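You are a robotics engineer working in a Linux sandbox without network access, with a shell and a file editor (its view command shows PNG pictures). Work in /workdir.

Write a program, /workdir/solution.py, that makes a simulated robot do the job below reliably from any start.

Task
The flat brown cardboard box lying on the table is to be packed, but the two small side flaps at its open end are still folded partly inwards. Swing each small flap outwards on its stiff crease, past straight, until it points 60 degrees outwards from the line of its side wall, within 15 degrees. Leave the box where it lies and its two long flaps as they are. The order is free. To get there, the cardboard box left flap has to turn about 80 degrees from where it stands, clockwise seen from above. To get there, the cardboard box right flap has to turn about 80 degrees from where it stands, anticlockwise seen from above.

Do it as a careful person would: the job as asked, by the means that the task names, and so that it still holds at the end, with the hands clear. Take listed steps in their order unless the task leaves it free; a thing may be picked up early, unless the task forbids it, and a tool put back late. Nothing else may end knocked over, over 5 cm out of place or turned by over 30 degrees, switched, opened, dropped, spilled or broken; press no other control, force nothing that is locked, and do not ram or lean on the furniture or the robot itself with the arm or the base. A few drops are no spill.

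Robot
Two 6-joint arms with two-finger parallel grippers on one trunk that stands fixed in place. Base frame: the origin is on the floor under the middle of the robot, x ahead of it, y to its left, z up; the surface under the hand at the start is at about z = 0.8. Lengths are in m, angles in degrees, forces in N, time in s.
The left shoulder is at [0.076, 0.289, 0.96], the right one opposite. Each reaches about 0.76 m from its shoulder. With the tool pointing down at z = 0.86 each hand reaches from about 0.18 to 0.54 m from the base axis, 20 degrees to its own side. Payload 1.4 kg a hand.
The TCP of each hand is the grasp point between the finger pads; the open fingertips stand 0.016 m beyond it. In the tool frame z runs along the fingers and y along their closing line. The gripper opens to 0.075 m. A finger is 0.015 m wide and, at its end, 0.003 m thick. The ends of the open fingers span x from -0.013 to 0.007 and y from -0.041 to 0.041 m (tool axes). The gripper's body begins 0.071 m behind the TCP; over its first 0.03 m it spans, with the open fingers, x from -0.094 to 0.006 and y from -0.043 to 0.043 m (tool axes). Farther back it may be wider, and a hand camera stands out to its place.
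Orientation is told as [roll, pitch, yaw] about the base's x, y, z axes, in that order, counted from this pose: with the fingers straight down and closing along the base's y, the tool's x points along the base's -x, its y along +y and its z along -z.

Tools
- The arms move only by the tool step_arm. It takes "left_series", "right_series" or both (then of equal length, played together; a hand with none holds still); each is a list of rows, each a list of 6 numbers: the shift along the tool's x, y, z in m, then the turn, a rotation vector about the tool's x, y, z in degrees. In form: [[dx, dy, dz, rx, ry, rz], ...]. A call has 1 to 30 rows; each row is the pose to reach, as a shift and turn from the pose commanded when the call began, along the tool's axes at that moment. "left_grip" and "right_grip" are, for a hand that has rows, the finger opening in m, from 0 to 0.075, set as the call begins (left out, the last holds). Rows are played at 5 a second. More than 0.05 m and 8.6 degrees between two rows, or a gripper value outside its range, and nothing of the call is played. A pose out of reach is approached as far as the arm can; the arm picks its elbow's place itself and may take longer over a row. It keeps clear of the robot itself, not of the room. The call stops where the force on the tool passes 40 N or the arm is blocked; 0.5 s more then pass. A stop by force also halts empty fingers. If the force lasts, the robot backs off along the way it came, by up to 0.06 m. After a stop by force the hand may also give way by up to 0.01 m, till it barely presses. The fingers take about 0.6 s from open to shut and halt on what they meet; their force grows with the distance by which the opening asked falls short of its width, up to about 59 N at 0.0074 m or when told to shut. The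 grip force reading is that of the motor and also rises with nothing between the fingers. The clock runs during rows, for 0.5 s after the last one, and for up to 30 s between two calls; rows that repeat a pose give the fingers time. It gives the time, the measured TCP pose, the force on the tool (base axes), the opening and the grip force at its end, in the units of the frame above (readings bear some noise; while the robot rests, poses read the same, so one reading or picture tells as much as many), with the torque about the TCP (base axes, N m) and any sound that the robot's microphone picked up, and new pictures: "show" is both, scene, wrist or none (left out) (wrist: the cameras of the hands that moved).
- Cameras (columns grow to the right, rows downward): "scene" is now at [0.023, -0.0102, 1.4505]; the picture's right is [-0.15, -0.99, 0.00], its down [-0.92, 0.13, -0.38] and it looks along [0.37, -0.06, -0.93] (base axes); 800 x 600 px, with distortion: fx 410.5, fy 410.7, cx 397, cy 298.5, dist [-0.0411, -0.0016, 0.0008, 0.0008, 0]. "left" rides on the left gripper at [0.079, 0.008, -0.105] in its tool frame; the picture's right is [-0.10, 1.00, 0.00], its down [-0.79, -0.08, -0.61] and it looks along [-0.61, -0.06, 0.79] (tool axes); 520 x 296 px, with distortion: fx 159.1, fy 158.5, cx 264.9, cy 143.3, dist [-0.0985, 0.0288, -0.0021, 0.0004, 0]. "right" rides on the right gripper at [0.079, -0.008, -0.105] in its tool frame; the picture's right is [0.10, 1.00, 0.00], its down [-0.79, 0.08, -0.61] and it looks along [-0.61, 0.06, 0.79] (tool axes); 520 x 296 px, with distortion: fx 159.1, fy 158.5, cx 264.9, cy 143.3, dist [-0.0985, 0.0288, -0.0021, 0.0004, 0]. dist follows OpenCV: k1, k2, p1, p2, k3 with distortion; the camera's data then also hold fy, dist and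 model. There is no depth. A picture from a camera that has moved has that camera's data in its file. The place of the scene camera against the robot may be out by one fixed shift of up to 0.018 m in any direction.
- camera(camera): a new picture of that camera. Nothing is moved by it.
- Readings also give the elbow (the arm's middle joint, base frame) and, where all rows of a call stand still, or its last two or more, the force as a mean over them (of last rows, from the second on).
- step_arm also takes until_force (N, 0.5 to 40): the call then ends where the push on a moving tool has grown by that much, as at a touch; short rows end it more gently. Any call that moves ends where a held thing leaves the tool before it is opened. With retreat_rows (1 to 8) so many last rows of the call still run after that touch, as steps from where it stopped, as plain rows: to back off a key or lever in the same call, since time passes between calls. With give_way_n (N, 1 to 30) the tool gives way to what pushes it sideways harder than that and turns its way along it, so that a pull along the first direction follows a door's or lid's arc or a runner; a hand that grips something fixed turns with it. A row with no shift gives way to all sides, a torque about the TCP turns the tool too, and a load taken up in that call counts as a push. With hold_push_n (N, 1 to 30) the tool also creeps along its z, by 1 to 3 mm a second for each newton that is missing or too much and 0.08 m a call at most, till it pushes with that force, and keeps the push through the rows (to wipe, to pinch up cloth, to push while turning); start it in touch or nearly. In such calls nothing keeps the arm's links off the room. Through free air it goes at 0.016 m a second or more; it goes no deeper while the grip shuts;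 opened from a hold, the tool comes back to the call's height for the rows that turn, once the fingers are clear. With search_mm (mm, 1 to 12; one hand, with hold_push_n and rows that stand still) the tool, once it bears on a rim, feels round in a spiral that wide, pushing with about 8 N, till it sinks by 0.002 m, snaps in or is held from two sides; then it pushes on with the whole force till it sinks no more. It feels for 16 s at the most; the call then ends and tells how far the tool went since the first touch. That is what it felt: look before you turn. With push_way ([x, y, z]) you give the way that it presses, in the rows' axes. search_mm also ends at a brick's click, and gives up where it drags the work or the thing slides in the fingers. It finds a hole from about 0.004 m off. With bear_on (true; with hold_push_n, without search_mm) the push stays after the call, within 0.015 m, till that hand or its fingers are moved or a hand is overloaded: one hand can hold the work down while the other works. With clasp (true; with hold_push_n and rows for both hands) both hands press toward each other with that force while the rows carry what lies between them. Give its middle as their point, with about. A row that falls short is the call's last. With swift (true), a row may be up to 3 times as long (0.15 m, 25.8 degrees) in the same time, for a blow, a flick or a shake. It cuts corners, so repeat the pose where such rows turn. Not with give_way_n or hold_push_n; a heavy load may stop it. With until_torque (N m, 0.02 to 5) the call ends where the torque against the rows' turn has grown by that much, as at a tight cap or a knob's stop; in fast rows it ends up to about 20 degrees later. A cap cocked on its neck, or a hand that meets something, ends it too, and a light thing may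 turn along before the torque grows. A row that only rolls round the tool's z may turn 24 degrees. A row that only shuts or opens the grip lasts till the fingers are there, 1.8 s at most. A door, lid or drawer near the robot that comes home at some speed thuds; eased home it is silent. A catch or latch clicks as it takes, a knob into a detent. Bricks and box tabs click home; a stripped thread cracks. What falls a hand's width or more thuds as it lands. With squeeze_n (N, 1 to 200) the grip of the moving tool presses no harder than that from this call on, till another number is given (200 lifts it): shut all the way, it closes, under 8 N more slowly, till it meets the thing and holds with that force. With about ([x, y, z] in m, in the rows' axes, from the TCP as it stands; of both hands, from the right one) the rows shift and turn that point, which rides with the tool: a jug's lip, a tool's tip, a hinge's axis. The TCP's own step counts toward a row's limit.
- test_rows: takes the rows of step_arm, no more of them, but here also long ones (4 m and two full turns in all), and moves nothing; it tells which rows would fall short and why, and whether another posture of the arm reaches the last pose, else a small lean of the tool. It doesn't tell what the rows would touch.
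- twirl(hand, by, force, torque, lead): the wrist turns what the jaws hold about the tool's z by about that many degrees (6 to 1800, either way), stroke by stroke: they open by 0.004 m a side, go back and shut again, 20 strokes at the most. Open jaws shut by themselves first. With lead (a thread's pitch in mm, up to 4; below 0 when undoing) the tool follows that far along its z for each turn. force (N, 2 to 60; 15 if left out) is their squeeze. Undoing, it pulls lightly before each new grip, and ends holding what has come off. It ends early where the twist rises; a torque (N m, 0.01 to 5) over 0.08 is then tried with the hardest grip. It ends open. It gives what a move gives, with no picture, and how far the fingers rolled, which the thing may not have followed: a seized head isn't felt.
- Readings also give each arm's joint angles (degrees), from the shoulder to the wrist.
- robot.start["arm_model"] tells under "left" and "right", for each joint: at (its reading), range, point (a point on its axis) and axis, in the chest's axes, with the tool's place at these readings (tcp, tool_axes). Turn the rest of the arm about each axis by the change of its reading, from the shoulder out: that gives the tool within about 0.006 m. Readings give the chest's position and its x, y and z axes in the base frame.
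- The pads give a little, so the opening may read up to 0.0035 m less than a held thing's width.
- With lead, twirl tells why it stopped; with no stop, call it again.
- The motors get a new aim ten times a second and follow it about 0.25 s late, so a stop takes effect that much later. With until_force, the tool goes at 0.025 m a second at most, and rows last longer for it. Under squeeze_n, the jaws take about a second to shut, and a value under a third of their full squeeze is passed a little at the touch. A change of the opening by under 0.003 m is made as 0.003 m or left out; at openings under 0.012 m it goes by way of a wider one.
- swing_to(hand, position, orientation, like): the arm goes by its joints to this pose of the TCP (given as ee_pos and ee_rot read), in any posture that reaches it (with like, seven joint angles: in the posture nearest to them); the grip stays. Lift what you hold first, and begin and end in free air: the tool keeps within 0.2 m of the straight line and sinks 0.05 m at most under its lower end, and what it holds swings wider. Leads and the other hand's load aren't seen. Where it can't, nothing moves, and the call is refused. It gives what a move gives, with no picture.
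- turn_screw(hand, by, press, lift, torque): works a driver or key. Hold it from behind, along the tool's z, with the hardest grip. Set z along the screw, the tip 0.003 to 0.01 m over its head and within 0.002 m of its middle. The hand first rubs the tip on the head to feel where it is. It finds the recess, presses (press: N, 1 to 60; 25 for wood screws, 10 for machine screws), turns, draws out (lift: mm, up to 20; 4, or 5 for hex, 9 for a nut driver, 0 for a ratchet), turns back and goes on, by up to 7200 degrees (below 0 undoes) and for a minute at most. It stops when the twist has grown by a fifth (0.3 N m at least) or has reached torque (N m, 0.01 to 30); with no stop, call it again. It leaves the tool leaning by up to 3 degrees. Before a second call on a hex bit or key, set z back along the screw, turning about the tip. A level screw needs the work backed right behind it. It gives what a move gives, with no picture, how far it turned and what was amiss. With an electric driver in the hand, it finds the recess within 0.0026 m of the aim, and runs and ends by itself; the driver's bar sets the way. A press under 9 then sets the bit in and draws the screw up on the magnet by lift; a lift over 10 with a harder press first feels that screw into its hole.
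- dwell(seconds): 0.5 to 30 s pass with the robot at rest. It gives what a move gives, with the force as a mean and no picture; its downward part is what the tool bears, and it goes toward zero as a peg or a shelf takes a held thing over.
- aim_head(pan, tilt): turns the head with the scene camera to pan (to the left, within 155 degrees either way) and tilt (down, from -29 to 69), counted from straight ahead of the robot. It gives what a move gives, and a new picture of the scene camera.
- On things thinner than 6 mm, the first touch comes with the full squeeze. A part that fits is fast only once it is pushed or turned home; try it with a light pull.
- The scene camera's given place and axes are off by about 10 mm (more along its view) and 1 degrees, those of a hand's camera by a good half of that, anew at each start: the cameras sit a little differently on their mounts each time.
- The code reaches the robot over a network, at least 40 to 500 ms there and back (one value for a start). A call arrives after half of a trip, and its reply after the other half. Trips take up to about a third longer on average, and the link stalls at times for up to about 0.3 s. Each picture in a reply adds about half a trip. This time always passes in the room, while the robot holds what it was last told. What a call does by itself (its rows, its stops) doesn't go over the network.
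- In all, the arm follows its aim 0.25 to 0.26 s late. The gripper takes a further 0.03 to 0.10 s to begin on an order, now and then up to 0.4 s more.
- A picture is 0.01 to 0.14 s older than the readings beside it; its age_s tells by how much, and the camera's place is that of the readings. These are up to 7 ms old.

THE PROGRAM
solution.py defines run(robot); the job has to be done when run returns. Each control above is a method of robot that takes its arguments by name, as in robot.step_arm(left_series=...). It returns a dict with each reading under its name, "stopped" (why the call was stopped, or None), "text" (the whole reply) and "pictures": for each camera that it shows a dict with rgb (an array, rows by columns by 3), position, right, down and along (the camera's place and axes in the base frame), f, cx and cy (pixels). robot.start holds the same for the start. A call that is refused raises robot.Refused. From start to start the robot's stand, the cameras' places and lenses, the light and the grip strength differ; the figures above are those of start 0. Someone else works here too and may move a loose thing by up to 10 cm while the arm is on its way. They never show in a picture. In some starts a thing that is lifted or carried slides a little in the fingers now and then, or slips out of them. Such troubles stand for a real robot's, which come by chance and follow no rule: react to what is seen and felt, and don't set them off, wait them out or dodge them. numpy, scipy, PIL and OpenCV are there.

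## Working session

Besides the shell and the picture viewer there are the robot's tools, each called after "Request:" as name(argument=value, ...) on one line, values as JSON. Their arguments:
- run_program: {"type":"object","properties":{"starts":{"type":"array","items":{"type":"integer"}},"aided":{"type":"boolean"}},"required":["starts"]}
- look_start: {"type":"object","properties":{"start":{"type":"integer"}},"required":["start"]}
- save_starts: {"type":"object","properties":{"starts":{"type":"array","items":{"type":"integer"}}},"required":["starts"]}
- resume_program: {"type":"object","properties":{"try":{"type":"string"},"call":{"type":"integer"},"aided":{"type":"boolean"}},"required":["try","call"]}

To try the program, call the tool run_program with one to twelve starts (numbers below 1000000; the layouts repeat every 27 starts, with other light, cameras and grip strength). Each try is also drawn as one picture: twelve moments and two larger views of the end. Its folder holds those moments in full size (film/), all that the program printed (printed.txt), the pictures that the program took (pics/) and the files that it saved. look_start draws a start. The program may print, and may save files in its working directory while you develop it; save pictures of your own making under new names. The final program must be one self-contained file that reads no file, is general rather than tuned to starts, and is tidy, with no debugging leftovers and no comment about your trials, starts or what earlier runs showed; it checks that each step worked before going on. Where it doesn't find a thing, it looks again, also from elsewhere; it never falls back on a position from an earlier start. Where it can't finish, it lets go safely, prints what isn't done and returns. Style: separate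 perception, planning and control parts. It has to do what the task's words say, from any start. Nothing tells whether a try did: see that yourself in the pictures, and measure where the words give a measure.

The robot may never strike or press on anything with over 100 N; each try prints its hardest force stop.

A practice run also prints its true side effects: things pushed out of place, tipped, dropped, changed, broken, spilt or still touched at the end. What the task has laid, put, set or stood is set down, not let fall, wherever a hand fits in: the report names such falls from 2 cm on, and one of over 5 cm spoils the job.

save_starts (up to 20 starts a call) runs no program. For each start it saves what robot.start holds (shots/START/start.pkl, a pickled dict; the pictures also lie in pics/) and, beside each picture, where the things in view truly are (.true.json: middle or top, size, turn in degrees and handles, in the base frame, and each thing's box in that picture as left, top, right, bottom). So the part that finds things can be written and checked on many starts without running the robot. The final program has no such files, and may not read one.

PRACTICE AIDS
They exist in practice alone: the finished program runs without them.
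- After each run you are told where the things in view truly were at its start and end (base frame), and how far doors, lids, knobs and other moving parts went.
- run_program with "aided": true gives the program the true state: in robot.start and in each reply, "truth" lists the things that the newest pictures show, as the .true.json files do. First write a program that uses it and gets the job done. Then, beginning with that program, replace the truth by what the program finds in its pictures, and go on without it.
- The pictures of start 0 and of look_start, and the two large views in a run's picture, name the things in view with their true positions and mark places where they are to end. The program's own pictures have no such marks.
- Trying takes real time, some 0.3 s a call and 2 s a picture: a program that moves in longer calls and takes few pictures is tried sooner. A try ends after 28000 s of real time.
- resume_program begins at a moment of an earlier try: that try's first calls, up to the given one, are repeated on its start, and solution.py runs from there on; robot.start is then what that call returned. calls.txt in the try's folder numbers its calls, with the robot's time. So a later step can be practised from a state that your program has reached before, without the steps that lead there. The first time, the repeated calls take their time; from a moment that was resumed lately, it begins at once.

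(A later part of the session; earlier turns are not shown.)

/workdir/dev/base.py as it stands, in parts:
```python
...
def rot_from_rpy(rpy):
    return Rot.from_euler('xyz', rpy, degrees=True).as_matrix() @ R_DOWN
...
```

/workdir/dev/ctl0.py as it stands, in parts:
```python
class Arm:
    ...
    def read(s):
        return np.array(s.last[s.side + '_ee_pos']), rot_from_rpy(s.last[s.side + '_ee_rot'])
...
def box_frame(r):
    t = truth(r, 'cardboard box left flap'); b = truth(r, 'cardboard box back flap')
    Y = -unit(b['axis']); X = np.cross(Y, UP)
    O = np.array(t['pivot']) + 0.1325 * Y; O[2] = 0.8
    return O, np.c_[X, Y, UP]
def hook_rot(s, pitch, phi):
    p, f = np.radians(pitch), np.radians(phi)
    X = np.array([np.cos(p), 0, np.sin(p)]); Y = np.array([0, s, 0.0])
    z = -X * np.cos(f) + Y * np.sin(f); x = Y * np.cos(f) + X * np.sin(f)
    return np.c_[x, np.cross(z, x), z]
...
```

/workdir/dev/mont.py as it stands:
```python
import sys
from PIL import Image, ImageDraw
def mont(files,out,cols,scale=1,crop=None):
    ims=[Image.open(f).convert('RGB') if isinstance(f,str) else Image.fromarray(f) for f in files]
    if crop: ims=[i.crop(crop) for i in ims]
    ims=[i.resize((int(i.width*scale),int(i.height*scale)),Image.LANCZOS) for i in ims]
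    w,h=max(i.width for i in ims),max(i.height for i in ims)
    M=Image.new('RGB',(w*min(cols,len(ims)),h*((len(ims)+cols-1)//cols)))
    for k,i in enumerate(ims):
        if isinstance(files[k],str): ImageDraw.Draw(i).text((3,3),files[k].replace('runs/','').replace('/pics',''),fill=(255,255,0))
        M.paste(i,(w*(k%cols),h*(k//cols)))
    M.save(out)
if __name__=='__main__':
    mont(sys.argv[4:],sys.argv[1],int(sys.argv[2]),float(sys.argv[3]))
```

Request:
run_program(starts=[1,2,3,4,5,6,7,8], aided=true)

```text
start 1: the program ran to its end; ended at 87 s after 73 calls; force stops 1, the hardest at 40 N; side effects: none; picture: runs/006_start1/film.png
truly, at the start (base frame, m): cardboard box left flap middle [0.393, 0.137, 0.819], turned to -20.0 degrees (shut -90.0, open 60.0); cardboard box back flap middle [0.481, 0.042, 0.837], turned to 4.0 degrees (shut -90.0, open 60.0); cardboard box front flap middle [0.481, 0.042, 0.802], turned to -0.9 degrees (shut -90.0, open 60.0); tumbler middle [0.541, -0.208, 0.846], turned -135.0 degrees; cardboard box middle [0.637, 0.199, 0.819], turned -45.0 degrees; cereal bowl middle [0.679, -0.141, 0.834], turned -135.0 degrees; kitchen timer dial middle [0.629, -0.304, 0.848], turned to 0.0 degrees (shut 0.0, open 355.0); kitchen timer middle [0.629, -0.304, 0.817], turned -135.0 degrees
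truly, at the end (base frame, m): cardboard box left flap middle [0.402, 0.156, 0.819], turned to -20.0 degrees (shut -90.0, open 60.0); tumbler middle [0.541, -0.208, 0.846], turned -135.0 degrees
truly, parts that move: cardboard box left flap turns from -90 (shut) to 60 (open) degrees: -20 at the start, -20 to -20 on the way, -20 at the end; cardboard box back flap turns from -90 (shut) to 60 (open) degrees: 4 at the start, 3.8 to 4 on the way, 3.8 at the end; cardboard box front flap turns from -90 (shut) to 60 (open) degrees: -0.9 at the start, -0.9 to 0.5 on the way, 0.5 at the end; kitchen timer dial turns from 0 (shut) to 355 (open) degrees: 0 at the start, 0 to 0 on the way, 0 at the end; cardboard box right flap turns from -90 (shut) to 60 (open) degrees: -20 at the start, -20 to -20 on the way, -20 at the end
-1 V1 tip [ 58.4 -26.2  81.8] {'le': -20.0, 'ba': 4.0, 'fr': -0.9, '': -45.0} [0.637, 0.199, 0.819]
-1 V2 tip [ 46.3 -26.7  18.9] {'le': -20.0, 'ba': 4.0, 'fr': -0.9, '': -45.0} [0.637, 0.199, 0.819]
-1 V3 tip [ 38.4 -27.6   1.7] {'le': -20.0, 'ba': 4.0, 'fr': -0.9, '': -45.0} [0.637, 0.199, 0.819]
-1 V4 tip [1.1 3.5 3.1] {'le': -20.0, 'ba': 3.8, 'fr': 0.5, '': -46.0} [0.648, 0.212, 0.819]
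-1 I1 tip [ 25.2 -40.4   0.4] {'le': -20.0, 'ba': 3.8, 'fr': 0.5, '': -46.0} [0.648, 0.212, 0.819]
-1 I2 tip [-10.4 -56.5  47.6] {'le': -20.0, 'ba': 3.8, 'fr': 0.5, '': -46.0} [0.648, 0.212, 0.819]
-1 I3 tip [ 32.9 -16.4   3.2] {'le': -20.0, 'ba': 3.8, 'fr': 0.5, '': -46.0} [0.648, 0.212, 0.819]
STOP stopped in row 2 (right hand): the force on the tool passed its limit at 40 N (the readings are from after the stop); the commanded pose is now the measured one
-1 I1 tip [ 49.2 -58.9   1. ] {'le': -20.0, 'ba': 3.8, 'fr': 0.5, '': -46.0} [0.648, 0.212, 0.819]
-1 I2 tip [  5.6 -60.8  64.1] {'le': -20.0, 'ba': 3.8, 'fr': 0.5, '': -46.0} [0.648, 0.212, 0.819]
-1 I3 tip [ 47.3 -21.6  19.7] {'le': -20.0, 'ba': 3.8, 'fr': 0.5, '': -46.0} [0.648, 0.212, 0.819]
1 V1 tip [ 73.2 -21.5  97.9] {'le': -20.0, 'ri': -20.0, 'ba': 3.8, 'fr': 0.5, '': -46.0} [0.648, 0.212, 0.819]
1 V2 tip [ 60.8 -20.8  33.5] {'le': -20.0, 'ri': -20.0, 'ba': 3.8, 'fr': 0.5, '': -46.0} [0.648, 0.212, 0.819]
1 V3 tip [ 40.3 -24.7  12.9] {'le': -20.0, 'ri': -20.0, 'ba': 3.8, 'fr': 0.5, '': -46.0} [0.648, 0.212, 0.819]
1 V4 tip [13.1  9.1  8.9] {'le': -20.0, 'ri': -20.0, 'ba': 3.8, 'fr': 0.5, '': -46.0} [0.648, 0.212, 0.819]
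1 I1 tip [ 42.1 -44.4   4. ] {'le': -20.0, 'ri': -20.0, 'ba': 3.8, 'fr': 0.5, '': -46.0} [0.648, 0.212, 0.819]
1 I2 tip [  3.6 -49.7  64.1] {'le': -20.0, 'ri': -20.0, 'ba': 3.8, 'fr': 0.5, '': -46.0} [0.648, 0.212, 0.819]
1 I3 tip [ 51.7 -12.2  13.6] {'le': -20.0, 'ri': -20.0, 'ba': 3.8, 'fr': 0.5, '': -46.0} [0.648, 0.212, 0.819]
1 I1 tip [ 43.1 -43.3   4.2] {'le': -20.0, 'ri': -20.0, 'ba': 3.8, 'fr': 0.5, '': -46.0} [0.648, 0.212, 0.819]
1 I2 tip [  4.  -50.2  61. ] {'le': -20.0, 'ri': -20.0, 'ba': 3.8, 'fr': 0.5, '': -46.0} [0.648, 0.212, 0.819]
1 I3 tip [ 51.2 -13.5  11.8] {'le': -20.0, 'ri': -20.0, 'ba': 3.8, 'fr': 0.5, '': -46.0} [0.648, 0.212, 0.819]
1 end tip [485.4 -41.8 205. ] {'le': -20.0, 'ri': -20.0} 0

start 2: the program ran to its end; ended at 82 s after 73 calls; force stops 0; side effects: none; picture: runs/006_start2/film.png
truly, at the start (base frame, m): cardboard box left flap middle [0.357, 0.102, 0.819], turned to -20.0 degrees (shut -90.0, open 60.0); cardboard box back flap middle [0.445, 0.007, 0.837], turned to 4.0 degrees (shut -90.0, open 60.0); cardboard box front flap middle [0.445, 0.007, 0.802], turned to -0.9 degrees (shut -90.0, open 60.0); tumbler middle [0.506, -0.244, 0.846], turned -135.0 degrees; cardboard box middle [0.602, 0.164, 0.819], turned -45.0 degrees; cereal bowl middle [0.644, -0.177, 0.834], turned -135.0 degrees; kitchen timer dial middle [0.594, -0.339, 0.848], turned to 0.0 degrees (shut 0.0, open 355.0); kitchen timer middle [0.594, -0.339, 0.817], turned -135.0 degrees
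truly, at the end (base frame, m): cardboard box left flap middle [0.342, 0.114, 0.819], turned to 13.5 degrees (shut -90.0, open 60.0); tumbler middle [0.506, -0.244, 0.846], turned -135.0 degrees; kitchen timer dial middle [0.594, -0.339, 0.848], turned to 0.0 degrees (shut 0.0, open 355.0); kitchen timer middle [0.594, -0.339, 0.817], turned -135.0 degrees
truly, parts that move: cardboard box left flap turns from -90 (shut) to 60 (open) degrees: -20 at the start, -20 to 13.5 on the way, 13.5 at the end; cardboard box back flap turns from -90 (shut) to 60 (open) degrees: 4 at the start, 3.5 to 4 on the way, 3.5 at the end; cardboard box front flap turns from -90 (shut) to 60 (open) degrees: -0.9 at the start, -0.9 to 1.8 on the way, 1.8 at the end; kitchen timer dial turns from 0 (shut) to 355 (open) degrees: 0 at the start, 0 to 0 on the way, 0 at the end; cardboard box right flap turns from -90 (shut) to 60 (open) degrees: -20 at the start, -20 to 18.1 on the way, 18.1 at the end
-1 V1 tip [ 60.  -24.4  86.7] {'le': -20.0, 'ba': 4.0, 'fr': -0.9, '': -45.0} [0.602, 0.164, 0.819]
-1 V2 tip [ 45.3 -25.4  25.8] {'le': -20.0, 'ba': 4.0, 'fr': -0.9, '': -45.0} [0.602, 0.164, 0.819]
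-1 V3 tip [ 42.7 -24.7   1.9] {'le': -20.0, 'ba': 4.0, 'fr': -0.9, '': -45.0} [0.602, 0.164, 0.819]
-1 V4 tip [11.2  8.6  0.7] {'le': 13.5, 'ba': 3.8, 'fr': 1.6, '': -47.0} [0.597, 0.17, 0.819]
-1 I1 tip [ 37.2 -49.8  -9.2] {'le': 13.5, 'ba': 3.8, 'fr': 1.6, '': -47.0} [0.597, 0.17, 0.819]
-1 I2 tip [ -6.9 -55.8  52.4] {'le': 13.5, 'ba': 3.8, 'fr': 1.6, '': -47.0} [0.597, 0.17, 0.819]
-1 I3 tip [ 34.2 -16.8   9.3] {'le': 13.5, 'ba': 3.8, 'fr': 1.6, '': -47.0} [0.597, 0.17, 0.819]
-1 I1 tip [ 36.6 -51.8  -9.3] {'le': 13.5, 'ba': 3.7, 'fr': 1.8, '': -45.0} [0.599, 0.164, 0.819]
-1 I2 tip [ -7.5 -56.9  51.9] {'le': 13.5, 'ba': 3.7, 'fr': 1.8, '': -45.0} [0.599, 0.164, 0.819]
-1 I3 tip [ 33.  -17.7   8.1] {'le': 13.5, 'ba': 3.7, 'fr': 1.8, '': -45.0} [0.599, 0.164, 0.819]
1 V1 tip [ 61.6 -25.4  86.4] {'le': 13.5, 'ri': -20.0, 'ba': 3.7, 'fr': 1.8, '': -45.0} [0.599, 0.164, 0.819]
1 V2 tip [ 45.7 -23.8  28.4] {'le': 13.5, 'ri': -20.0, 'ba': 3.7, 'fr': 1.8, '': -45.0} [0.599, 0.164, 0.819]
1 V3 tip [ 42.6 -25.3   2.6] {'le': 13.5, 'ri': -20.0, 'ba': 3.7, 'fr': 1.8, '': -45.0} [0.599, 0.164, 0.819]
1 V4 tip [11.7  5.4 -2.7] {'le': 13.5, 'ri': -5.6, 'ba': 3.7, 'fr': 1.6, '': -45.0} [0.6, 0.163, 0.819]
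1 I1 tip [ 32.4 -55.3 -10.1] {'le': 13.5, 'ri': -5.6, 'ba': 3.6, 'fr': 1.8, '': -45.0} [0.598, 0.163, 0.819]
1 I2 tip [ -8.9 -54.6  50.2] {'le': 13.5, 'ri': -5.6, 'ba': 3.6, 'fr': 1.8, '': -45.0} [0.598, 0.163, 0.819]
1 I3 tip [ 38.  -14.9   5.4] {'le': 13.5, 'ri': -5.6, 'ba': 3.6, 'fr': 1.8, '': -45.0} [0.598, 0.163, 0.819]
1 I1 tip [ 34.1 -53.7 -10.1] {'le': 13.5, 'ri': 18.1, 'ba': 3.5, 'fr': 1.8, '': -47.0} [0.592, 0.164, 0.819]
1 I2 tip [ -9.5 -52.8  50.7] {'le': 13.5, 'ri': 18.1, 'ba': 3.5, 'fr': 1.8, '': -47.0} [0.592, 0.164, 0.819]
1 I3 tip [ 35.  -15.5   6.2] {'le': 13.5, 'ri': 18.1, 'ba': 3.5, 'fr': 1.8, '': -47.0} [0.592, 0.164, 0.819]
1 end tip [421.8 -50.1 204.4] {'le': 13.5, 'ri': 18.1} 0

start 3: the program ran to its end; ended at 84 s after 73 calls; force stops 1, the hardest at 40 N; side effects: none; picture: runs/006_start3/film.png
truly, at the start (base frame, m): cardboard box left flap middle [0.322, 0.066, 0.819], turned to -20.0 degrees (shut -90.0, open 60.0); cardboard box back flap middle [0.41, -0.028, 0.837], turned to 4.0 degrees (shut -90.0, open 60.0); cardboard box front flap middle [0.41, -0.028, 0.802], turned to -0.9 degrees (shut -90.0, open 60.0); tumbler middle [0.47, -0.279, 0.846], turned -135.0 degrees; cereal bowl middle [0.608, -0.212, 0.834], turned -135.0 degrees; cardboard box middle [0.567, 0.128, 0.819], turned -45.0 degrees; kitchen timer dial middle [0.559, -0.375, 0.848], turned to 0.0 degrees (shut 0.0, open 355.0); kitchen timer middle [0.559, -0.375, 0.817], turned -135.0 degrees
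truly, at the end (base frame, m): cardboard box left flap middle [0.309, 0.088, 0.819], turned to 16.6 degrees (shut -90.0, open 60.0); tumbler middle [0.47, -0.279, 0.846], turned -135.0 degrees; kitchen timer dial middle [0.559, -0.375, 0.848], turned to 0.0 degrees (shut 0.0, open 355.0); kitchen timer middle [0.559, -0.375, 0.817], turned -135.0 degrees; cardboard box back flap middle [0.397, -0.014, 0.836], turned to 3.4 degrees (shut -90.0, open 60.0)
truly, parts that move: cardboard box left flap turns from -90 (shut) to 60 (open) degrees: -20 at the start, -20 to 16.6 on the way, 16.6 at the end; cardboard box back flap turns from -90 (shut) to 60 (open) degrees: 4 at the start, 3.4 to 4 on the way, 3.4 at the end; cardboard box front flap turns from -90 (shut) to 60 (open) degrees: -0.9 at the start, -0.9 to 1.8 on the way, 1.7 at the end; kitchen timer dial turns from 0 (shut) to 355 (open) degrees: 0 at the start, 0 to 0 on the way, 0 at the end; cardboard box right flap turns from -90 (shut) to 60 (open) degrees: -20 at the start, -20 to 10.5 on the way, 10.5 at the end
-1 V1 tip [ 59.  -26.8  91.4] {'le': -20.0, 'ba': 4.0, 'fr': -0.9, '': -45.0} [0.567, 0.128, 0.819]
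-1 V2 tip [ 42.6 -27.2  32.6] {'le': -20.0, 'ba': 4.0, 'fr': -0.9, '': -45.0} [0.567, 0.128, 0.819]
STOP stopped in row 2 (right hand): the force on the tool passed its limit at 40 N (the readings are from after the stop); the commanded pose is now the measured one
-1 V3 tip [ 42.4 -25.9   9.1] {'le': -20.0, 'ba': 4.0, 'fr': -0.9, '': -45.0} [0.567, 0.128, 0.819]
-1 V4 tip [7.8 8.8 8. ] {'le': 1.7, 'ba': 3.9, 'fr': 1.8, '': -46.0} [0.564, 0.131, 0.819]
-1 I1 tip [ 37.2 -55.6   3.3] {'le': 1.7, 'ba': 3.9, 'fr': 1.8, '': -45.0} [0.566, 0.129, 0.819]
-1 I2 tip [ -7.5 -57.4  65.4] {'le': 1.7, 'ba': 3.9, 'fr': 1.8, '': -45.0} [0.566, 0.129, 0.819]
-1 I3 tip [ 33.7 -17.6  21.1] {'le': 1.7, 'ba': 3.9, 'fr': 1.8, '': -45.0} [0.566, 0.129, 0.819]
-1 I1 tip [ 36.2 -56.3   3.5] {'le': 16.6, 'ba': 3.7, 'fr': 1.8, '': -45.0} [0.566, 0.128, 0.819]
-1 I2 tip [ -8.3 -57.6  65. ] {'le': 16.6, 'ba': 3.7, 'fr': 1.8, '': -45.0} [0.566, 0.128, 0.819]
-1 I3 tip [ 32.7 -17.5  21.5] {'le': 16.6, 'ba': 3.7, 'fr': 1.8, '': -45.0} [0.566, 0.128, 0.819]
1 V1 tip [ 58.3 -23.5 102. ] {'le': 16.6, 'ri': -20.0, 'ba': 3.7, 'fr': 1.8, '': -45.0} [0.566, 0.128, 0.819]
1 V2 tip [ 44.1 -21.3  41.7] {'le': 16.6, 'ri': -20.0, 'ba': 3.7, 'fr': 1.8, '': -45.0} [0.566, 0.128, 0.819]
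1 V3 tip [ 39.9 -24.6   7.3] {'le': 16.6, 'ri': -20.0, 'ba': 3.7, 'fr': 1.8, '': -45.0} [0.566, 0.128, 0.819]
1 V4 tip [ 3.7  5.9 10.4] {'le': 16.6, 'ri': 8.7, 'ba': 3.7, 'fr': 1.8, '': -44.0} [0.568, 0.128, 0.819]
1 I1 tip [ 31.1 -48.9   7.5] {'le': 16.6, 'ri': 8.8, 'ba': 3.6, 'fr': 1.8, '': -45.0} [0.565, 0.127, 0.819]
1 I2 tip [ -9.3 -52.4  65.2] {'le': 16.6, 'ri': 8.8, 'ba': 3.6, 'fr': 1.8, '': -45.0} [0.565, 0.127, 0.819]
1 I3 tip [ 35.1 -13.7  18. ] {'le': 16.6, 'ri': 8.8, 'ba': 3.6, 'fr': 1.8, '': -45.0} [0.565, 0.127, 0.819]
1 I1 tip [ 32.  -49.    7.7] {'le': 16.6, 'ri': 10.5, 'ba': 3.4, 'fr': 1.7, '': -47.0} [0.559, 0.138, 0.819]
1 I2 tip [ -8.8 -52.4  64.4] {'le': 16.6, 'ri': 10.5, 'ba': 3.4, 'fr': 1.7, '': -47.0} [0.559, 0.138, 0.819]
1 I3 tip [ 34.5 -13.6  19.7] {'le': 16.6, 'ri': 10.5, 'ba': 3.4, 'fr': 1.7, '': -47.0} [0.559, 0.138, 0.819]
1 end tip [364.8 -51.5 217.3] {'le': 16.6, 'ri': 10.5, 'ba': 3.4} 0

start 4: the program ran to its end; ended at 92 s after 73 calls; force stops 1, the hardest at 40 N; side effects: none; picture: runs/006_start4/film.png
truly, at the start (base frame, m): cardboard box left flap middle [0.393, 0.137, 0.819], turned to -20.0 degrees (shut -90.0, open 60.0); cardboard box back flap middle [0.481, 0.042, 0.837], turned to 4.0 degrees (shut -90.0, open 60.0); cardboard box front flap middle [0.481, 0.042, 0.802], turned to -0.9 degrees (shut -90.0, open 60.0); tumbler middle [0.541, -0.208, 0.846], turned -135.0 degrees; cereal bowl middle [0.679, -0.141, 0.834], turned -135.0 degrees
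truly, at the end (base frame, m): cardboard box left flap middle [0.404, 0.156, 0.819], turned to -20.0 degrees (shut -90.0, open 60.0); tumbler middle [0.541, -0.208, 0.846], turned -135.0 degrees
truly, parts that move: cardboard box left flap turns from -90 (shut) to 60 (open) degrees: -20 at the start, -20 to -20 on the way, -20 at the end; cardboard box back flap turns from -90 (shut) to 60 (open) degrees: 4 at the start, 3.8 to 4 on the way, 3.8 at the end; cardboard box front flap turns from -90 (shut) to 60 (open) degrees: -0.9 at the start, -0.9 to 1.8 on the way, 1.8 at the end; kitchen timer dial turns from 0 (shut) to 355 (open) degrees: 0 at the start, 0 to 0 on the way, 0 at the end; cutlery drawer slides from 0 (shut) to 330 (open) mm: 0 at the start, 0 to 0 on the way, 0 at the end; cardboard box right flap turns from -90 (shut) to 60 (open) degrees: -20 at the start, -20 to -20 on the way, -20 at the end
-1 V1 tip [ 59.9 -24.3  90.6] {'le': -20.0, 'ba': 4.0, 'fr': -0.9, '': -45.0} [0.637, 0.199, 0.819]
-1 V2 tip [ 47.7 -24.4  26.2] {'le': -20.0, 'ba': 4.0, 'fr': -0.9, '': -45.0} [0.637, 0.199, 0.819]
-1 V3 tip [ 40.2 -24.2   2.3] {'le': -20.0, 'ba': 4.0, 'fr': -0.9, '': -45.0} [0.637, 0.199, 0.819]
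-1 V4 tip [ 7.6 11.7 -0.1] {'le': -20.0, 'ba': 3.9, 'fr': 1.3, '': -46.0} [0.651, 0.212, 0.819]
-1 I1 tip [ 33.2 -37.7   2. ] {'le': -20.0, 'ba': 3.9, 'fr': 1.3, '': -46.0} [0.651, 0.212, 0.819]
-1 I2 tip [ -9.6 -54.6  56.3] {'le': -20.0, 'ba': 3.9, 'fr': 1.3, '': -46.0} [0.651, 0.212, 0.819]
-1 I3 tip [ 33.8 -14.2  11.3] {'le': -20.0, 'ba': 3.9, 'fr': 1.3, '': -46.0} [0.651, 0.212, 0.819]
STOP stopped in row 1 (right hand): the force on the tool passed its limit at 40 N (the readings are from after the stop); the commanded pose is now the measured one
-1 I1 tip [ 34.1 -57.6   2.5] {'le': -20.0, 'ba': 3.8, 'fr': 1.8, '': -46.0} [0.651, 0.212, 0.819]
-1 I2 tip [-10.2 -65.6  65. ] {'le': -20.0, 'ba': 3.8, 'fr': 1.8, '': -46.0} [0.651, 0.212, 0.819]
-1 I3 tip [ 31.2 -25.7  21.8] {'le': -20.0, 'ba': 3.8, 'fr': 1.8, '': -46.0} [0.651, 0.212, 0.819]
1 V1 tip [ 58.1 -15.6 101.4] {'le': -20.0, 'ri': -20.0, 'ba': 3.8, 'fr': 1.8, '': -46.0} [0.651, 0.212, 0.819]
1 V2 tip [ 44.8 -13.8  42. ] {'le': -20.0, 'ri': -20.0, 'ba': 3.8, 'fr': 1.8, '': -46.0} [0.651, 0.212, 0.819]
1 V3 tip [ 40.6 -22.7   3.2] {'le': -20.0, 'ri': -20.0, 'ba': 3.8, 'fr': 1.8, '': -46.0} [0.651, 0.212, 0.819]
1 V4 tip [ 7.5 10.5  5.6] {'le': -20.0, 'ri': -20.0, 'ba': 3.8, 'fr': 1.8, '': -46.0} [0.651, 0.212, 0.819]
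1 I1 tip [ 33.4 -45.2  -0. ] {'le': -20.0, 'ri': -20.0, 'ba': 3.8, 'fr': 1.8, '': -46.0} [0.651, 0.212, 0.819]
1 I2 tip [ -9.1 -41.8  67.6] {'le': -20.0, 'ri': -20.0, 'ba': 3.8, 'fr': 1.8, '': -46.0} [0.651, 0.212, 0.819]
1 I3 tip [34.3 -6.3 20.9] {'le': -20.0, 'ri': -20.0, 'ba': 3.8, 'fr': 1.8, '': -46.0} [0.651, 0.212, 0.819]
1 I1 tip [ 32.9 -45.5   1. ] {'le': -20.0, 'ri': -20.0, 'ba': 3.8, 'fr': 1.8, '': -46.0} [0.651, 0.212, 0.819]
1 I2 tip [ -7.8 -43.6  65.5] {'le': -20.0, 'ri': -20.0, 'ba': 3.8, 'fr': 1.8, '': -46.0} [0.651, 0.212, 0.819]
1 I3 tip [38.7 -8.2 15.1] {'le': -20.0, 'ri': -20.0, 'ba': 3.8, 'fr': 1.8, '': -46.0} [0.651, 0.212, 0.819]
1 end tip [473.2 -46.  208.8] {'le': -20.0, 'ri': -20.0} 0

start 5: the program ran to its end; ended at 95 s after 73 calls; force stops 2, the hardest at 40 N; side effects: none; picture: runs/006_start5/film.png
truly, at the start (base frame, m): cardboard box left flap middle [0.357, 0.102, 0.819], turned to -20.0 degrees (shut -90.0, open 60.0); cardboard box back flap middle [0.445, 0.007, 0.837], turned to 4.0 degrees (shut -90.0, open 60.0); cardboard box front flap middle [0.445, 0.007, 0.802], turned to -0.9 degrees (shut -90.0, open 60.0); tumbler middle [0.506, -0.244, 0.846], turned -135.0 degrees; cereal bowl middle [0.644, -0.177, 0.834], turned -135.0 degrees; cardboard box middle [0.602, 0.164, 0.819], turned -45.0 degrees; kitchen timer dial middle [0.594, -0.339, 0.848], turned to 0.0 degrees (shut 0.0, open 355.0); kitchen timer middle [0.594, -0.339, 0.817], turned -135.0 degrees
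truly, at the end (base frame, m): cardboard box left flap middle [0.37, 0.121, 0.819], turned to -20.0 degrees (shut -90.0, open 60.0); tumbler middle [0.506, -0.244, 0.846], turned -135.0 degrees; kitchen timer dial middle [0.594, -0.339, 0.848], turned to 0.0 degrees (shut 0.0, open 355.0); kitchen timer middle [0.594, -0.339, 0.817], turned -135.0 degrees
truly, parts that move: cardboard box left flap turns from -90 (shut) to 60 (open) degrees: -20 at the start, -20 to -20 on the way, -20 at the end; cardboard box back flap turns from -90 (shut) to 60 (open) degrees: 4 at the start, 3.8 to 4 on the way, 3.8 at the end; cardboard box front flap turns from -90 (shut) to 60 (open) degrees: -0.9 at the start, -0.9 to 1.8 on the way, 1.7 at the end; kitchen timer dial turns from 0 (shut) to 355 (open) degrees: 0 at the start, 0 to 0 on the way, 0 at the end; cardboard box right flap turns from -90 (shut) to 60 (open) degrees: -20 at the start, -20 to -20 on the way, -20 at the end
-1 V1 tip [ 59.2 -26.8  82.2] {'le': -20.0, 'ba': 4.0, 'fr': -0.9, '': -45.0} [0.602, 0.164, 0.819]
-1 V2 tip [ 46.1 -25.7  23.9] {'le': -20.0, 'ba': 4.0, 'fr': -0.9, '': -45.0} [0.602, 0.164, 0.819]
STOP stopped in row 2 (right hand): the force on the tool passed its limit at 40 N (the readings are from after the stop); the commanded pose is now the measured one
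-1 V3 tip [ 37.6 -26.3  18.9] {'le': -20.0, 'ba': 4.0, 'fr': -0.9, '': -45.0} [0.602, 0.164, 0.819]
-1 V4 tip [ 3.8 -2.8 20.1] {'le': -20.0, 'ba': 3.8, 'fr': -0.2, '': -46.0} [0.615, 0.18, 0.819]
-1 I1 tip [ 33.5 -54.4  18.8] {'le': -20.0, 'ba': 3.8, 'fr': -0.2, '': -46.0} [0.615, 0.18, 0.819]
-1 I2 tip [ -8.3 -60.   79.1] {'le': -20.0, 'ba': 3.8, 'fr': -0.2, '': -46.0} [0.615, 0.18, 0.819]
-1 I3 tip [ 32.1 -17.7  35.1] {'le': -20.0, 'ba': 3.8, 'fr': -0.2, '': -46.0} [0.615, 0.18, 0.819]
-1 I1 tip [ 31.5 -57.6  18.7] {'le': -20.0, 'ba': 3.8, 'fr': -0.2, '': -46.0} [0.615, 0.18, 0.819]
-1 I2 tip [ -9.  -60.4  80.1] {'le': -20.0, 'ba': 3.8, 'fr': -0.2, '': -46.0} [0.615, 0.18, 0.819]
-1 I3 tip [ 32.7 -19.4  36.1] {'le': -20.0, 'ba': 3.8, 'fr': -0.2, '': -46.0} [0.615, 0.18, 0.819]
1 V1 tip [ 56.8 -19.1 104.2] {'le': -20.0, 'ri': -20.0, 'ba': 3.8, 'fr': -0.2, '': -46.0} [0.615, 0.18, 0.819]
1 V2 tip [ 40.7 -20.1  43.3] {'le': -20.0, 'ri': -20.0, 'ba': 3.8, 'fr': -0.2, '': -46.0} [0.615, 0.18, 0.819]
STOP stopped in row 2 (right hand): the force on the tool passed its limit at 40 N (the readings are from after the stop); the commanded pose is now the measured one
1 V3 tip [ 37.  -23.3  14.1] {'le': -20.0, 'ri': -20.0, 'ba': 3.8, 'fr': -0.2, '': -46.0} [0.615, 0.18, 0.819]
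1 V4 tip [ 3.6  7.  16.7] {'le': -20.0, 'ri': -20.0, 'ba': 3.8, 'fr': 1.8, '': -46.0} [0.615, 0.18, 0.819]
1 I1 tip [ 30.1 -51.1  16. ] {'le': -20.0, 'ri': -20.0, 'ba': 3.8, 'fr': 1.8, '': -46.0} [0.615, 0.18, 0.819]
1 I2 tip [ -7.6 -49.5  78.9] {'le': -20.0, 'ri': -20.0, 'ba': 3.8, 'fr': 1.8, '': -46.0} [0.615, 0.18, 0.819]
1 I3 tip [ 33.5 -15.5  28.7] {'le': -20.0, 'ri': -20.0, 'ba': 3.8, 'fr': 1.8, '': -46.0} [0.615, 0.18, 0.819]
1 I1 tip [ 30.6 -51.7  17.3] {'le': -20.0, 'ri': -20.0, 'ba': 3.8, 'fr': 1.7, '': -46.0} [0.616, 0.18, 0.819]
1 I2 tip [ -9.4 -47.8  80.4] {'le': -20.0, 'ri': -20.0, 'ba': 3.8, 'fr': 1.7, '': -46.0} [0.616, 0.18, 0.819]
1 I3 tip [ 33.  -13.3  30.8] {'le': -20.0, 'ri': -20.0, 'ba': 3.8, 'fr': 1.7, '': -46.0} [0.616, 0.18, 0.819]
1 end tip [425.4 -28.3 212.4] {'le': -20.0, 'ri': -20.0} 0

start 6: the program ran to its end; ended at 100 s after 73 calls; force stops 1, the hardest at 40 N; side effects: none; picture: runs/006_start6/film.png
truly, at the start (base frame, m): cardboard box left flap middle [0.322, 0.066, 0.819], turned to -20.0 degrees (shut -90.0, open 60.0); cardboard box back flap middle [0.41, -0.028, 0.837], turned to 4.0 degrees (shut -90.0, open 60.0); cardboard box front flap middle [0.41, -0.028, 0.802], turned to -0.9 degrees (shut -90.0, open 60.0); tumbler middle [0.47, -0.279, 0.846], turned -135.0 degrees; cardboard box middle [0.567, 0.128, 0.819], turned -45.0 degrees; cereal bowl middle [0.608, -0.212, 0.834], turned -135.0 degrees; kitchen timer dial middle [0.559, -0.375, 0.848], turned to 0.0 degrees (shut 0.0, open 355.0); kitchen timer middle [0.559, -0.375, 0.817], turned -135.0 degrees
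truly, at the end (base frame, m): cardboard box left flap middle [0.333, 0.078, 0.819], turned to -20.0 degrees (shut -90.0, open 60.0); tumbler middle [0.47, -0.279, 0.846], turned -135.0 degrees; kitchen timer dial middle [0.559, -0.375, 0.848], turned to 0.0 degrees (shut 0.0, open 355.0); kitchen timer middle [0.559, -0.375, 0.817], turned -135.0 degrees
truly, parts that move: cardboard box left flap turns from -90 (shut) to 60 (open) degrees: -20 at the start, -20 to -20 on the way, -20 at the end; cardboard box back flap turns from -90 (shut) to 60 (open) degrees: 4 at the start, 3.8 to 4 on the way, 3.8 at the end; cardboard box front flap turns from -90 (shut) to 60 (open) degrees: -0.9 at the start, -0.9 to 1.8 on the way, 1.8 at the end; kitchen timer dial turns from 0 (shut) to 355 (open) degrees: 0 at the start, 0 to 0 on the way, 0 at the end; cardboard box right flap turns from -90 (shut) to 60 (open) degrees: -20 at the start, -20 to -20 on the way, -20 at the end
-1 V1 tip [ 58.6 -26.9  88.1] {'le': -20.0, 'ba': 4.0, 'fr': -0.9, '': -45.0} [0.567, 0.128, 0.819]
-1 V2 tip [ 43.5 -24.9  29.7] {'le': -20.0, 'ba': 4.0, 'fr': -0.9, '': -45.0} [0.567, 0.128, 0.819]
-1 V3 tip [ 41.1 -25.2   0.7] {'le': -20.0, 'ba': 4.0, 'fr': -0.9, '': -45.0} [0.567, 0.128, 0.819]
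STOP stopped in row 2 (right hand): the force on the tool passed its limit at 40 N (the readings are from after the stop); the commanded pose is now the measured one
-1 V4 tip [ 6.  -0.1 10.9] {'le': -20.0, 'ba': 3.9, 'fr': 0.7, '': -46.0} [0.574, 0.137, 0.819]
-1 I1 tip [ 35.5 -63.7   0. ] {'le': -20.0, 'ba': 3.9, 'fr': 0.7, '': -46.0} [0.574, 0.137, 0.819]
-1 I2 tip [-11.9 -65.3  62.3] {'le': -20.0, 'ba': 3.9, 'fr': 0.7, '': -46.0} [0.574, 0.137, 0.819]
-1 I3 tip [ 28.9 -28.   18. ] {'le': -20.0, 'ba': 3.9, 'fr': 0.7, '': -46.0} [0.574, 0.137, 0.819]
-1 I1 tip [ 33.6 -64.5   1.2] {'le': -20.0, 'ba': 3.9, 'fr': 1.8, '': -46.0} [0.574, 0.137, 0.819]
-1 I2 tip [-11.6 -67.3  61.7] {'le': -20.0, 'ba': 3.9, 'fr': 1.8, '': -46.0} [0.574, 0.137, 0.819]
-1 I3 tip [ 30.7 -27.1  19.2] {'le': -20.0, 'ba': 3.9, 'fr': 1.8, '': -46.0} [0.574, 0.137, 0.819]
1 V1 tip [ 56.8 -15.6  98.4] {'le': -20.0, 'ri': -20.0, 'ba': 3.9, 'fr': 1.8, '': -46.0} [0.574, 0.137, 0.819]
1 V2 tip [ 40.5 -14.1  38.6] {'le': -20.0, 'ri': -20.0, 'ba': 3.9, 'fr': 1.8, '': -46.0} [0.574, 0.137, 0.819]
1 V3 tip [ 38.9 -22.1   7.3] {'le': -20.0, 'ri': -20.0, 'ba': 3.9, 'fr': 1.8, '': -46.0} [0.574, 0.137, 0.819]
1 V4 tip [ 6.  15.6  5.6] {'le': -20.0, 'ri': -20.0, 'ba': 3.8, 'fr': 1.7, '': -46.0} [0.577, 0.139, 0.819]
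1 I1 tip [ 29.  -41.    4.7] {'le': -20.0, 'ri': -20.0, 'ba': 3.8, 'fr': 1.7, '': -46.0} [0.577, 0.139, 0.819]
1 I2 tip [-11.6 -45.3  62.1] {'le': -20.0, 'ri': -20.0, 'ba': 3.8, 'fr': 1.7, '': -46.0} [0.577, 0.139, 0.819]
1 I3 tip [33.1 -6.1 14.5] {'le': -20.0, 'ri': -20.0, 'ba': 3.8, 'fr': 1.7, '': -46.0} [0.577, 0.139, 0.819]
1 I1 tip [ 29.  -43.1   4.7] {'le': -20.0, 'ri': -20.0, 'ba': 3.8, 'fr': 1.8, '': -45.0} [0.578, 0.139, 0.819]
1 I2 tip [-10.  -44.3  63.3] {'le': -20.0, 'ri': -20.0, 'ba': 3.8, 'fr': 1.8, '': -45.0} [0.578, 0.139, 0.819]
1 I3 tip [33.1 -5.8 16.5] {'le': -20.0, 'ri': -20.0, 'ba': 3.8, 'fr': 1.8, '': -45.0} [0.578, 0.139, 0.819]
1 end tip [370.4 -41.8 212.2] {'le': -20.0, 'ri': -20.0} 0

start 7: the program ran to its end; ended at 86 s after 73 calls; force stops 1, the hardest at 40 N; side effects: none; picture: runs/006_start7/film.png
truly, at the start (base frame, m): cardboard box left flap middle [0.393, 0.137, 0.819], turned to -20.0 degrees (shut -90.0, open 60.0); cardboard box back flap middle [0.481, 0.042, 0.837], turned to 4.0 degrees (shut -90.0, open 60.0); tumbler middle [0.541, -0.209, 0.846], turned -135.0 degrees; cardboard box front flap middle [0.481, 0.042, 0.802], turned to -0.9 degrees (shut -90.0, open 60.0); kitchen timer dial middle [0.629, -0.304, 0.848], turned to 0.0 degrees (shut 0.0, open 355.0); cereal bowl middle [0.679, -0.141, 0.834], turned -135.0 degrees; kitchen timer middle [0.629, -0.304, 0.817], turned -135.0 degrees
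truly, at the end (base frame, m): cardboard box left flap middle [0.397, 0.146, 0.819], turned to -20.0 degrees (shut -90.0, open 60.0); tumbler middle [0.541, -0.209, 0.846], turned -135.0 degrees
truly, parts that move: cardboard box left flap turns from -90 (shut) to 60 (open) degrees: -20 at the start, -20 to -20 on the way, -20 at the end; cardboard box back flap turns from -90 (shut) to 60 (open) degrees: 4 at the start, 3.9 to 4 on the way, 3.9 at the end; cardboard box front flap turns from -90 (shut) to 60 (open) degrees: -0.9 at the start, -0.9 to 1.8 on the way, 1.8 at the end; kitchen timer dial turns from 0 (shut) to 355 (open) degrees: 0 at the start, 0 to 0 on the way, 0 at the end; cutlery drawer slides from 0 (shut) to 330 (open) mm: 0 at the start, 0 to 0 on the way, 0 at the end; cardboard box right flap turns from -90 (shut) to 60 (open) degrees: -20 at the start, -20 to -20 on the way, -20 at the end
-1 V1 tip [ 59.1 -25.8  90.6] {'le': -20.0, 'ba': 4.0, 'fr': -0.9, '': -45.0} [0.637, 0.199, 0.819]
-1 V2 tip [ 47.6 -26.4  27.5] {'le': -20.0, 'ba': 4.0, 'fr': -0.9, '': -45.0} [0.637, 0.199, 0.819]
-1 V3 tip [ 37.2 -27.4  12.8] {'le': -20.0, 'ba': 4.0, 'fr': -0.9, '': -45.0} [0.637, 0.199, 0.819]
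STOP stopped in row 2 (right hand): the force on the tool passed its limit at 40 N (the readings are from after the stop); the commanded pose is now the measured one
-1 V4 tip [16.4  4.1 20.1] {'le': -20.0, 'ba': 4.0, 'fr': 1.8, '': -46.0} [0.64, 0.202, 0.819]
-1 I1 tip [ 58.8 -58.2  14.1] {'le': -20.0, 'ba': 4.0, 'fr': 1.8, '': -46.0} [0.64, 0.202, 0.819]
-1 I2 tip [ 13.3 -61.7  75.1] {'le': -20.0, 'ba': 4.0, 'fr': 1.8, '': -46.0} [0.64, 0.202, 0.819]
-1 I3 tip [ 54.8 -20.3  32.7] {'le': -20.0, 'ba': 4.0, 'fr': 1.8, '': -46.0} [0.64, 0.202, 0.819]
-1 I1 tip [ 59.6 -56.1  13.9] {'le': -20.0, 'ba': 3.9, 'fr': 1.6, '': -46.0} [0.642, 0.204, 0.819]
-1 I2 tip [ 14.7 -60.8  73.8] {'le': -20.0, 'ba': 3.9, 'fr': 1.6, '': -46.0} [0.642, 0.204, 0.819]
-1 I3 tip [ 55.5 -21.3  31.4] {'le': -20.0, 'ba': 3.9, 'fr': 1.6, '': -46.0} [0.642, 0.204, 0.819]
1 V1 tip [ 81.1 -19.5 106.3] {'le': -20.0, 'ri': -20.0, 'ba': 3.9, 'fr': 1.6, '': -46.0} [0.642, 0.204, 0.819]
1 V2 tip [ 65.6 -18.9  47.8] {'le': -20.0, 'ri': -20.0, 'ba': 3.9, 'fr': 1.6, '': -46.0} [0.642, 0.204, 0.819]
1 V3 tip [ 43.9 -24.7  14.4] {'le': -20.0, 'ri': -20.0, 'ba': 3.9, 'fr': 1.6, '': -46.0} [0.642, 0.204, 0.819]
1 V4 tip [17.7  7.  13.3] {'le': -20.0, 'ri': -20.0, 'ba': 3.9, 'fr': 1.7, '': -46.0} [0.642, 0.204, 0.819]
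1 I1 tip [ 52.5 -46.7  11.7] {'le': -20.0, 'ri': -20.0, 'ba': 3.9, 'fr': 1.7, '': -46.0} [0.642, 0.204, 0.819]
1 I2 tip [ 12.3 -49.1  70. ] {'le': -20.0, 'ri': -20.0, 'ba': 3.9, 'fr': 1.7, '': -46.0} [0.642, 0.204, 0.819]
1 I3 tip [ 55.6 -11.5  25.8] {'le': -20.0, 'ri': -20.0, 'ba': 3.9, 'fr': 1.7, '': -46.0} [0.642, 0.204, 0.819]
1 I1 tip [ 53.7 -47.2  12. ] {'le': -20.0, 'ri': -20.0, 'ba': 3.9, 'fr': 1.8, '': -46.0} [0.643, 0.205, 0.819]
1 I2 tip [ 12.2 -47.8  71.2] {'le': -20.0, 'ri': -20.0, 'ba': 3.9, 'fr': 1.8, '': -46.0} [0.643, 0.205, 0.819]
1 I3 tip [ 58.3 -11.4  23.7] {'le': -20.0, 'ri': -20.0, 'ba': 3.9, 'fr': 1.8, '': -46.0} [0.643, 0.205, 0.819]
1 end tip [468.  -48.9 218.7] {'le': -20.0, 'ri': -20.0} 0

start 8: the program ran to its end; ended at 99 s after 73 calls; force stops 5, the hardest at 40 N; side effects: tall carton back was changed; picture: runs/006_start8/film.png
truly, at the start (base frame, m): cardboard box left flap middle [0.357, 0.102, 0.819], turned to -20.0 degrees (shut -90.0, open 60.0); cardboard box back flap middle [0.445, 0.007, 0.837], turned to 4.0 degrees (shut -90.0, open 60.0); cardboard box front flap middle [0.445, 0.007, 0.802], turned to -0.9 degrees (shut -90.0, open 60.0); tumbler middle [0.506, -0.244, 0.846], turned -135.0 degrees; cardboard box middle [0.602, 0.164, 0.819], turned -45.0 degrees; cereal bowl middle [0.644, -0.177, 0.834], turned -135.0 degrees; kitchen timer dial middle [0.594, -0.339, 0.848], turned to 0.0 degrees (shut 0.0, open 355.0); kitchen timer middle [0.594, -0.339, 0.817], turned -135.0 degrees
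truly, at the end (base frame, m): cardboard box left flap middle [0.382, 0.136, 0.819], turned to -21.2 degrees (shut -90.0, open 60.0); tumbler middle [0.506, -0.244, 0.846], turned -135.0 degrees; kitchen timer dial middle [0.594, -0.339, 0.848], turned to 0.0 degrees (shut 0.0, open 355.0); kitchen timer middle [0.594, -0.339, 0.817], turned -135.0 degrees
truly, parts that move: cardboard box left flap turns from -90 (shut) to 60 (open) degrees: -20 at the start, -21.2 to -20 on the way, -21.2 at the end; cardboard box back flap turns from -90 (shut) to 60 (open) degrees: 4 at the start, -28.9 to 4 on the way, -28 at the end; cardboard box front flap turns from -90 (shut) to 60 (open) degrees: -0.9 at the start, -0.9 to -0.8 on the way, -0.8 at the end; kitchen timer dial turns from 0 (shut) to 355 (open) degrees: 0 at the start, 0 to 0 on the way, 0 at the end; cardboard box right flap turns from -90 (shut) to 60 (open) degrees: -21.2 at the start, -21.2 to -21.2 on the way, -21.2 at the end
N (the readings are from after the stop); the commanded pose is now the measured one
-1 V4 tip [-3.6  4.4 28.1] {'le': -21.2, 'ba': -28.0, 'fr': -0.8, '': -46.0} [0.628, 0.193, 0.819]
-1 I1 tip [ 22.4 -60.6  28.1] {'le': -21.2, 'ba': -28.0, 'fr': -0.8, '': -46.0} [0.628, 0.193, 0.819]
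-1 I2 tip [-22.  -69.5  80.4] {'le': -21.2, 'ba': -28.0, 'fr': -0.8, '': -46.0} [0.628, 0.193, 0.819]
-1 I3 tip [ 20.7 -24.3  44.9] {'le': -21.2, 'ba': -28.0, 'fr': -0.8, '': -46.0} [0.628, 0.193, 0.819]
STOP stopped in row 2 (right hand): the force on the tool passed its limit at 40 N (the readings are from after the stop); the commanded pose is now the measured one
-1 I1 tip [ 46.4 -57.5  27.5] {'le': -21.2, 'ri': -21.2, 'ba': -28.0, 'fr': -0.8, '': -46.0} [0.628, 0.193, 0.819]
-1 I2 tip [  2.6 -66.3  82.2] {'le': -21.2, 'ba': -28.0, 'fr': -0.8, '': -46.0} [0.628, 0.193, 0.819]
-1 I3 tip [ 45.8 -21.5  45.2] {'le': -21.2, 'ba': -28.0, 'fr': -0.8, '': -46.0} [0.628, 0.193, 0.819]
1 V1 tip [ 72.7 -11.2  91.5] {'le': -21.2, 'ri': -21.2, 'ba': -28.0, 'fr': -0.8, '': -46.0} [0.628, 0.193, 0.819]
1 V2 tip [ 57.  -18.   34.5] {'le': -21.2, 'ri': -21.2, 'ba': -28.0, 'fr': -0.8, '': -46.0} [0.628, 0.193, 0.819]
1 V3 tip [ 46.  -22.8  15. ] {'le': -21.2, 'ri': -21.2, 'ba': -28.0, 'fr': -0.8, '': -46.0} [0.628, 0.193, 0.819]
STOP stopped in row 1 (right hand): the force on the tool passed its limit at 40 N (the readings are from after the stop); the commanded pose is now the measured one
1 V4 tip [20.4  3.7 15.7] {'le': -21.2, 'ri': -21.2, 'ba': -28.0, 'fr': -0.8, '': -46.0} [0.628, 0.193, 0.819]
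1 I1 tip [ 59.  -50.6  17.8] {'le': -21.2, 'ri': -21.2, 'ba': -28.0, 'fr': -0.8, '': -46.0} [0.628, 0.193, 0.819]
1 I2 tip [ 17.2 -41.8  79. ] {'le': -21.2, 'ri': -21.2, 'ba': -28.0, 'fr': -0.8, '': -46.0} [0.628, 0.193, 0.819]
1 I3 tip [ 59.5 -10.6  31.6] {'le': -21.2, 'ri': -21.2, 'ba': -28.0, 'fr': -0.8, '': -46.0} [0.628, 0.193, 0.819]
STOP stopped in row 1 (right hand): the force on the tool passed its limit at 40 N (the readings are from after the stop); the commanded pose is now the measured one
1 I1 tip [ 60.8 -47.5  22.5] {'le': -21.2, 'ri': -21.2, 'ba': -28.0, 'fr': -0.8, '': -46.0} [0.628, 0.193, 0.819]
1 I2 tip [ 19.9 -39.4  82.3] {'le': -21.2, 'ri': -21.2, 'ba': -28.0, 'fr': -0.8, '': -46.0} [0.628, 0.193, 0.819]
1 I3 tip [62.  -7.1 36. ] {'le': -21.2, 'ri': -21.2, 'ba': -28.0, 'fr': -0.8, '': -46.0} [0.628, 0.193, 0.819]
1 end tip [357.1 -67.1 240.1] {'le': -21.2, 'ri': -21.2} 0
```

```bash
cd /workdir/dev && cat > t2.py <<'EOF'
exec(open('base.py').read()); exec(open('ctl0.py').read())
for n in range(1,9):
    log=pickle.load(open(f'../runs/006_start{n}/log.pkl','rb'))
    O,B=box_frame(log[0][1])
    r=log[1][1]
    print(n,'head: L',(np.array(r['left_ee_pos'])-[.22,.42,1.02])*1000,r['left_ee_rot'],'R',(np.array(r['right_ee_pos'])-[.22,-.38,1.05])*1000,r['right_ee_rot'])
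    out=[]
    for tag,r in log[2:4]:
        Rt=B@hook_rot(-1,38,15); R=rot_from_rpy(r['right_ee_rot'])
        out.append(B.T@Rot.from_matrix(R@Rt.T).as_rotvec(degrees=True))
    print('   rot err',np.round(out,1).tolist(), r['right_ft_force'])
EOF
python3 t2.py; cd ..; python3 -c "
import sys,glob,pickle; sys.path.insert(0,'dev')
from mont import mont
L=[pickle.load(open(f'runs/006_start{n}/log.pkl','rb')) for n in range(1,9)]
mont([l[2][1]['pictures']['right']['rgb'] for l in L],'/tmp/a.png',4,1.6,(130,30,400,260))
"
```

```text
1 head: L [1.5 1.5 0.4] [0.8, -0.1, 0.1] R [  2.6  -2.2 -33.4] [-0.5, -0.6, 0.2]
   rot err [[0.2, 0.6, 0.1], [0.1, -0.1, 0.1]] [0.2, -1.0, -0.1]
2 head: L [-0.8  0.3  0.4] [0.0, -0.2, 0.0] R [  1.   -1.4 -25.7] [-0.2, 0.6, -0.1]
   rot err [[0.1, 0.6, -0.1], [0.1, 0.4, -0.1]] [-1.6, -1.8, 1.9]
3 head: L [-1.4 -0.4 -0.9] [-0.2, 0.4, 0.0] R [  0.1  -1.8 -23.5] [0.0, -0.1, 0.1]
   rot err [[0.3, 0.6, -0.0], [0.2, 0.9, 0.1]] [-2.7, -2.2, 4.2]
4 head: L [2.7 3.2 0.2] [0.7, 0.0, 0.1] R [ -5.5   0.8 -26.9] [-0.1, 0.4, 0.1]
   rot err [[0.1, 0.6, 0.1], [0.0, -0.2, 0.1]] [-3.0, -3.7, 1.2]
5 head: L [-1.9 -1.6 -0.4] [-0.1, 0.3, -0.1] R [  1.1  -0.6 -31.3] [-0.3, -0.9, 0.0]
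   rot err [[0.3, 0.6, -0.0], [0.1, 0.6, 0.1]] [-0.4, -0.6, 3.1]
6 head: L [-0.8 -0.3 -0.9] [-0.1, 0.2, 0.0] R [  2.4  -1.1 -25. ] [-0.1, 0.1, 0.0]
   rot err [[0.2, 0.5, -0.3], [0.2, 0.7, 0.2]] [0.2, -0.4, 3.9]
7 head: L [1.9 2.4 0.1] [0.5, 0.2, 0.1] R [  2.4  -3.4 -24.7] [0.1, -0.3, 0.0]
   rot err [[0.2, 0.6, 0.1], [0.0, -0.2, 0.2]] [-2.6, -2.3, 1.9]
8 head: L [-1.1 -0.2 -0.4] [0.1, 0.0, 0.0] R [ 10.1  66.8 -20.3] [0.5, -0.4, 0.0]
   rot err [[0.4, 0.9, 0.1], [-0.4, 4.9, 0.4]] [-1.5, -2.8, 6.7]
```

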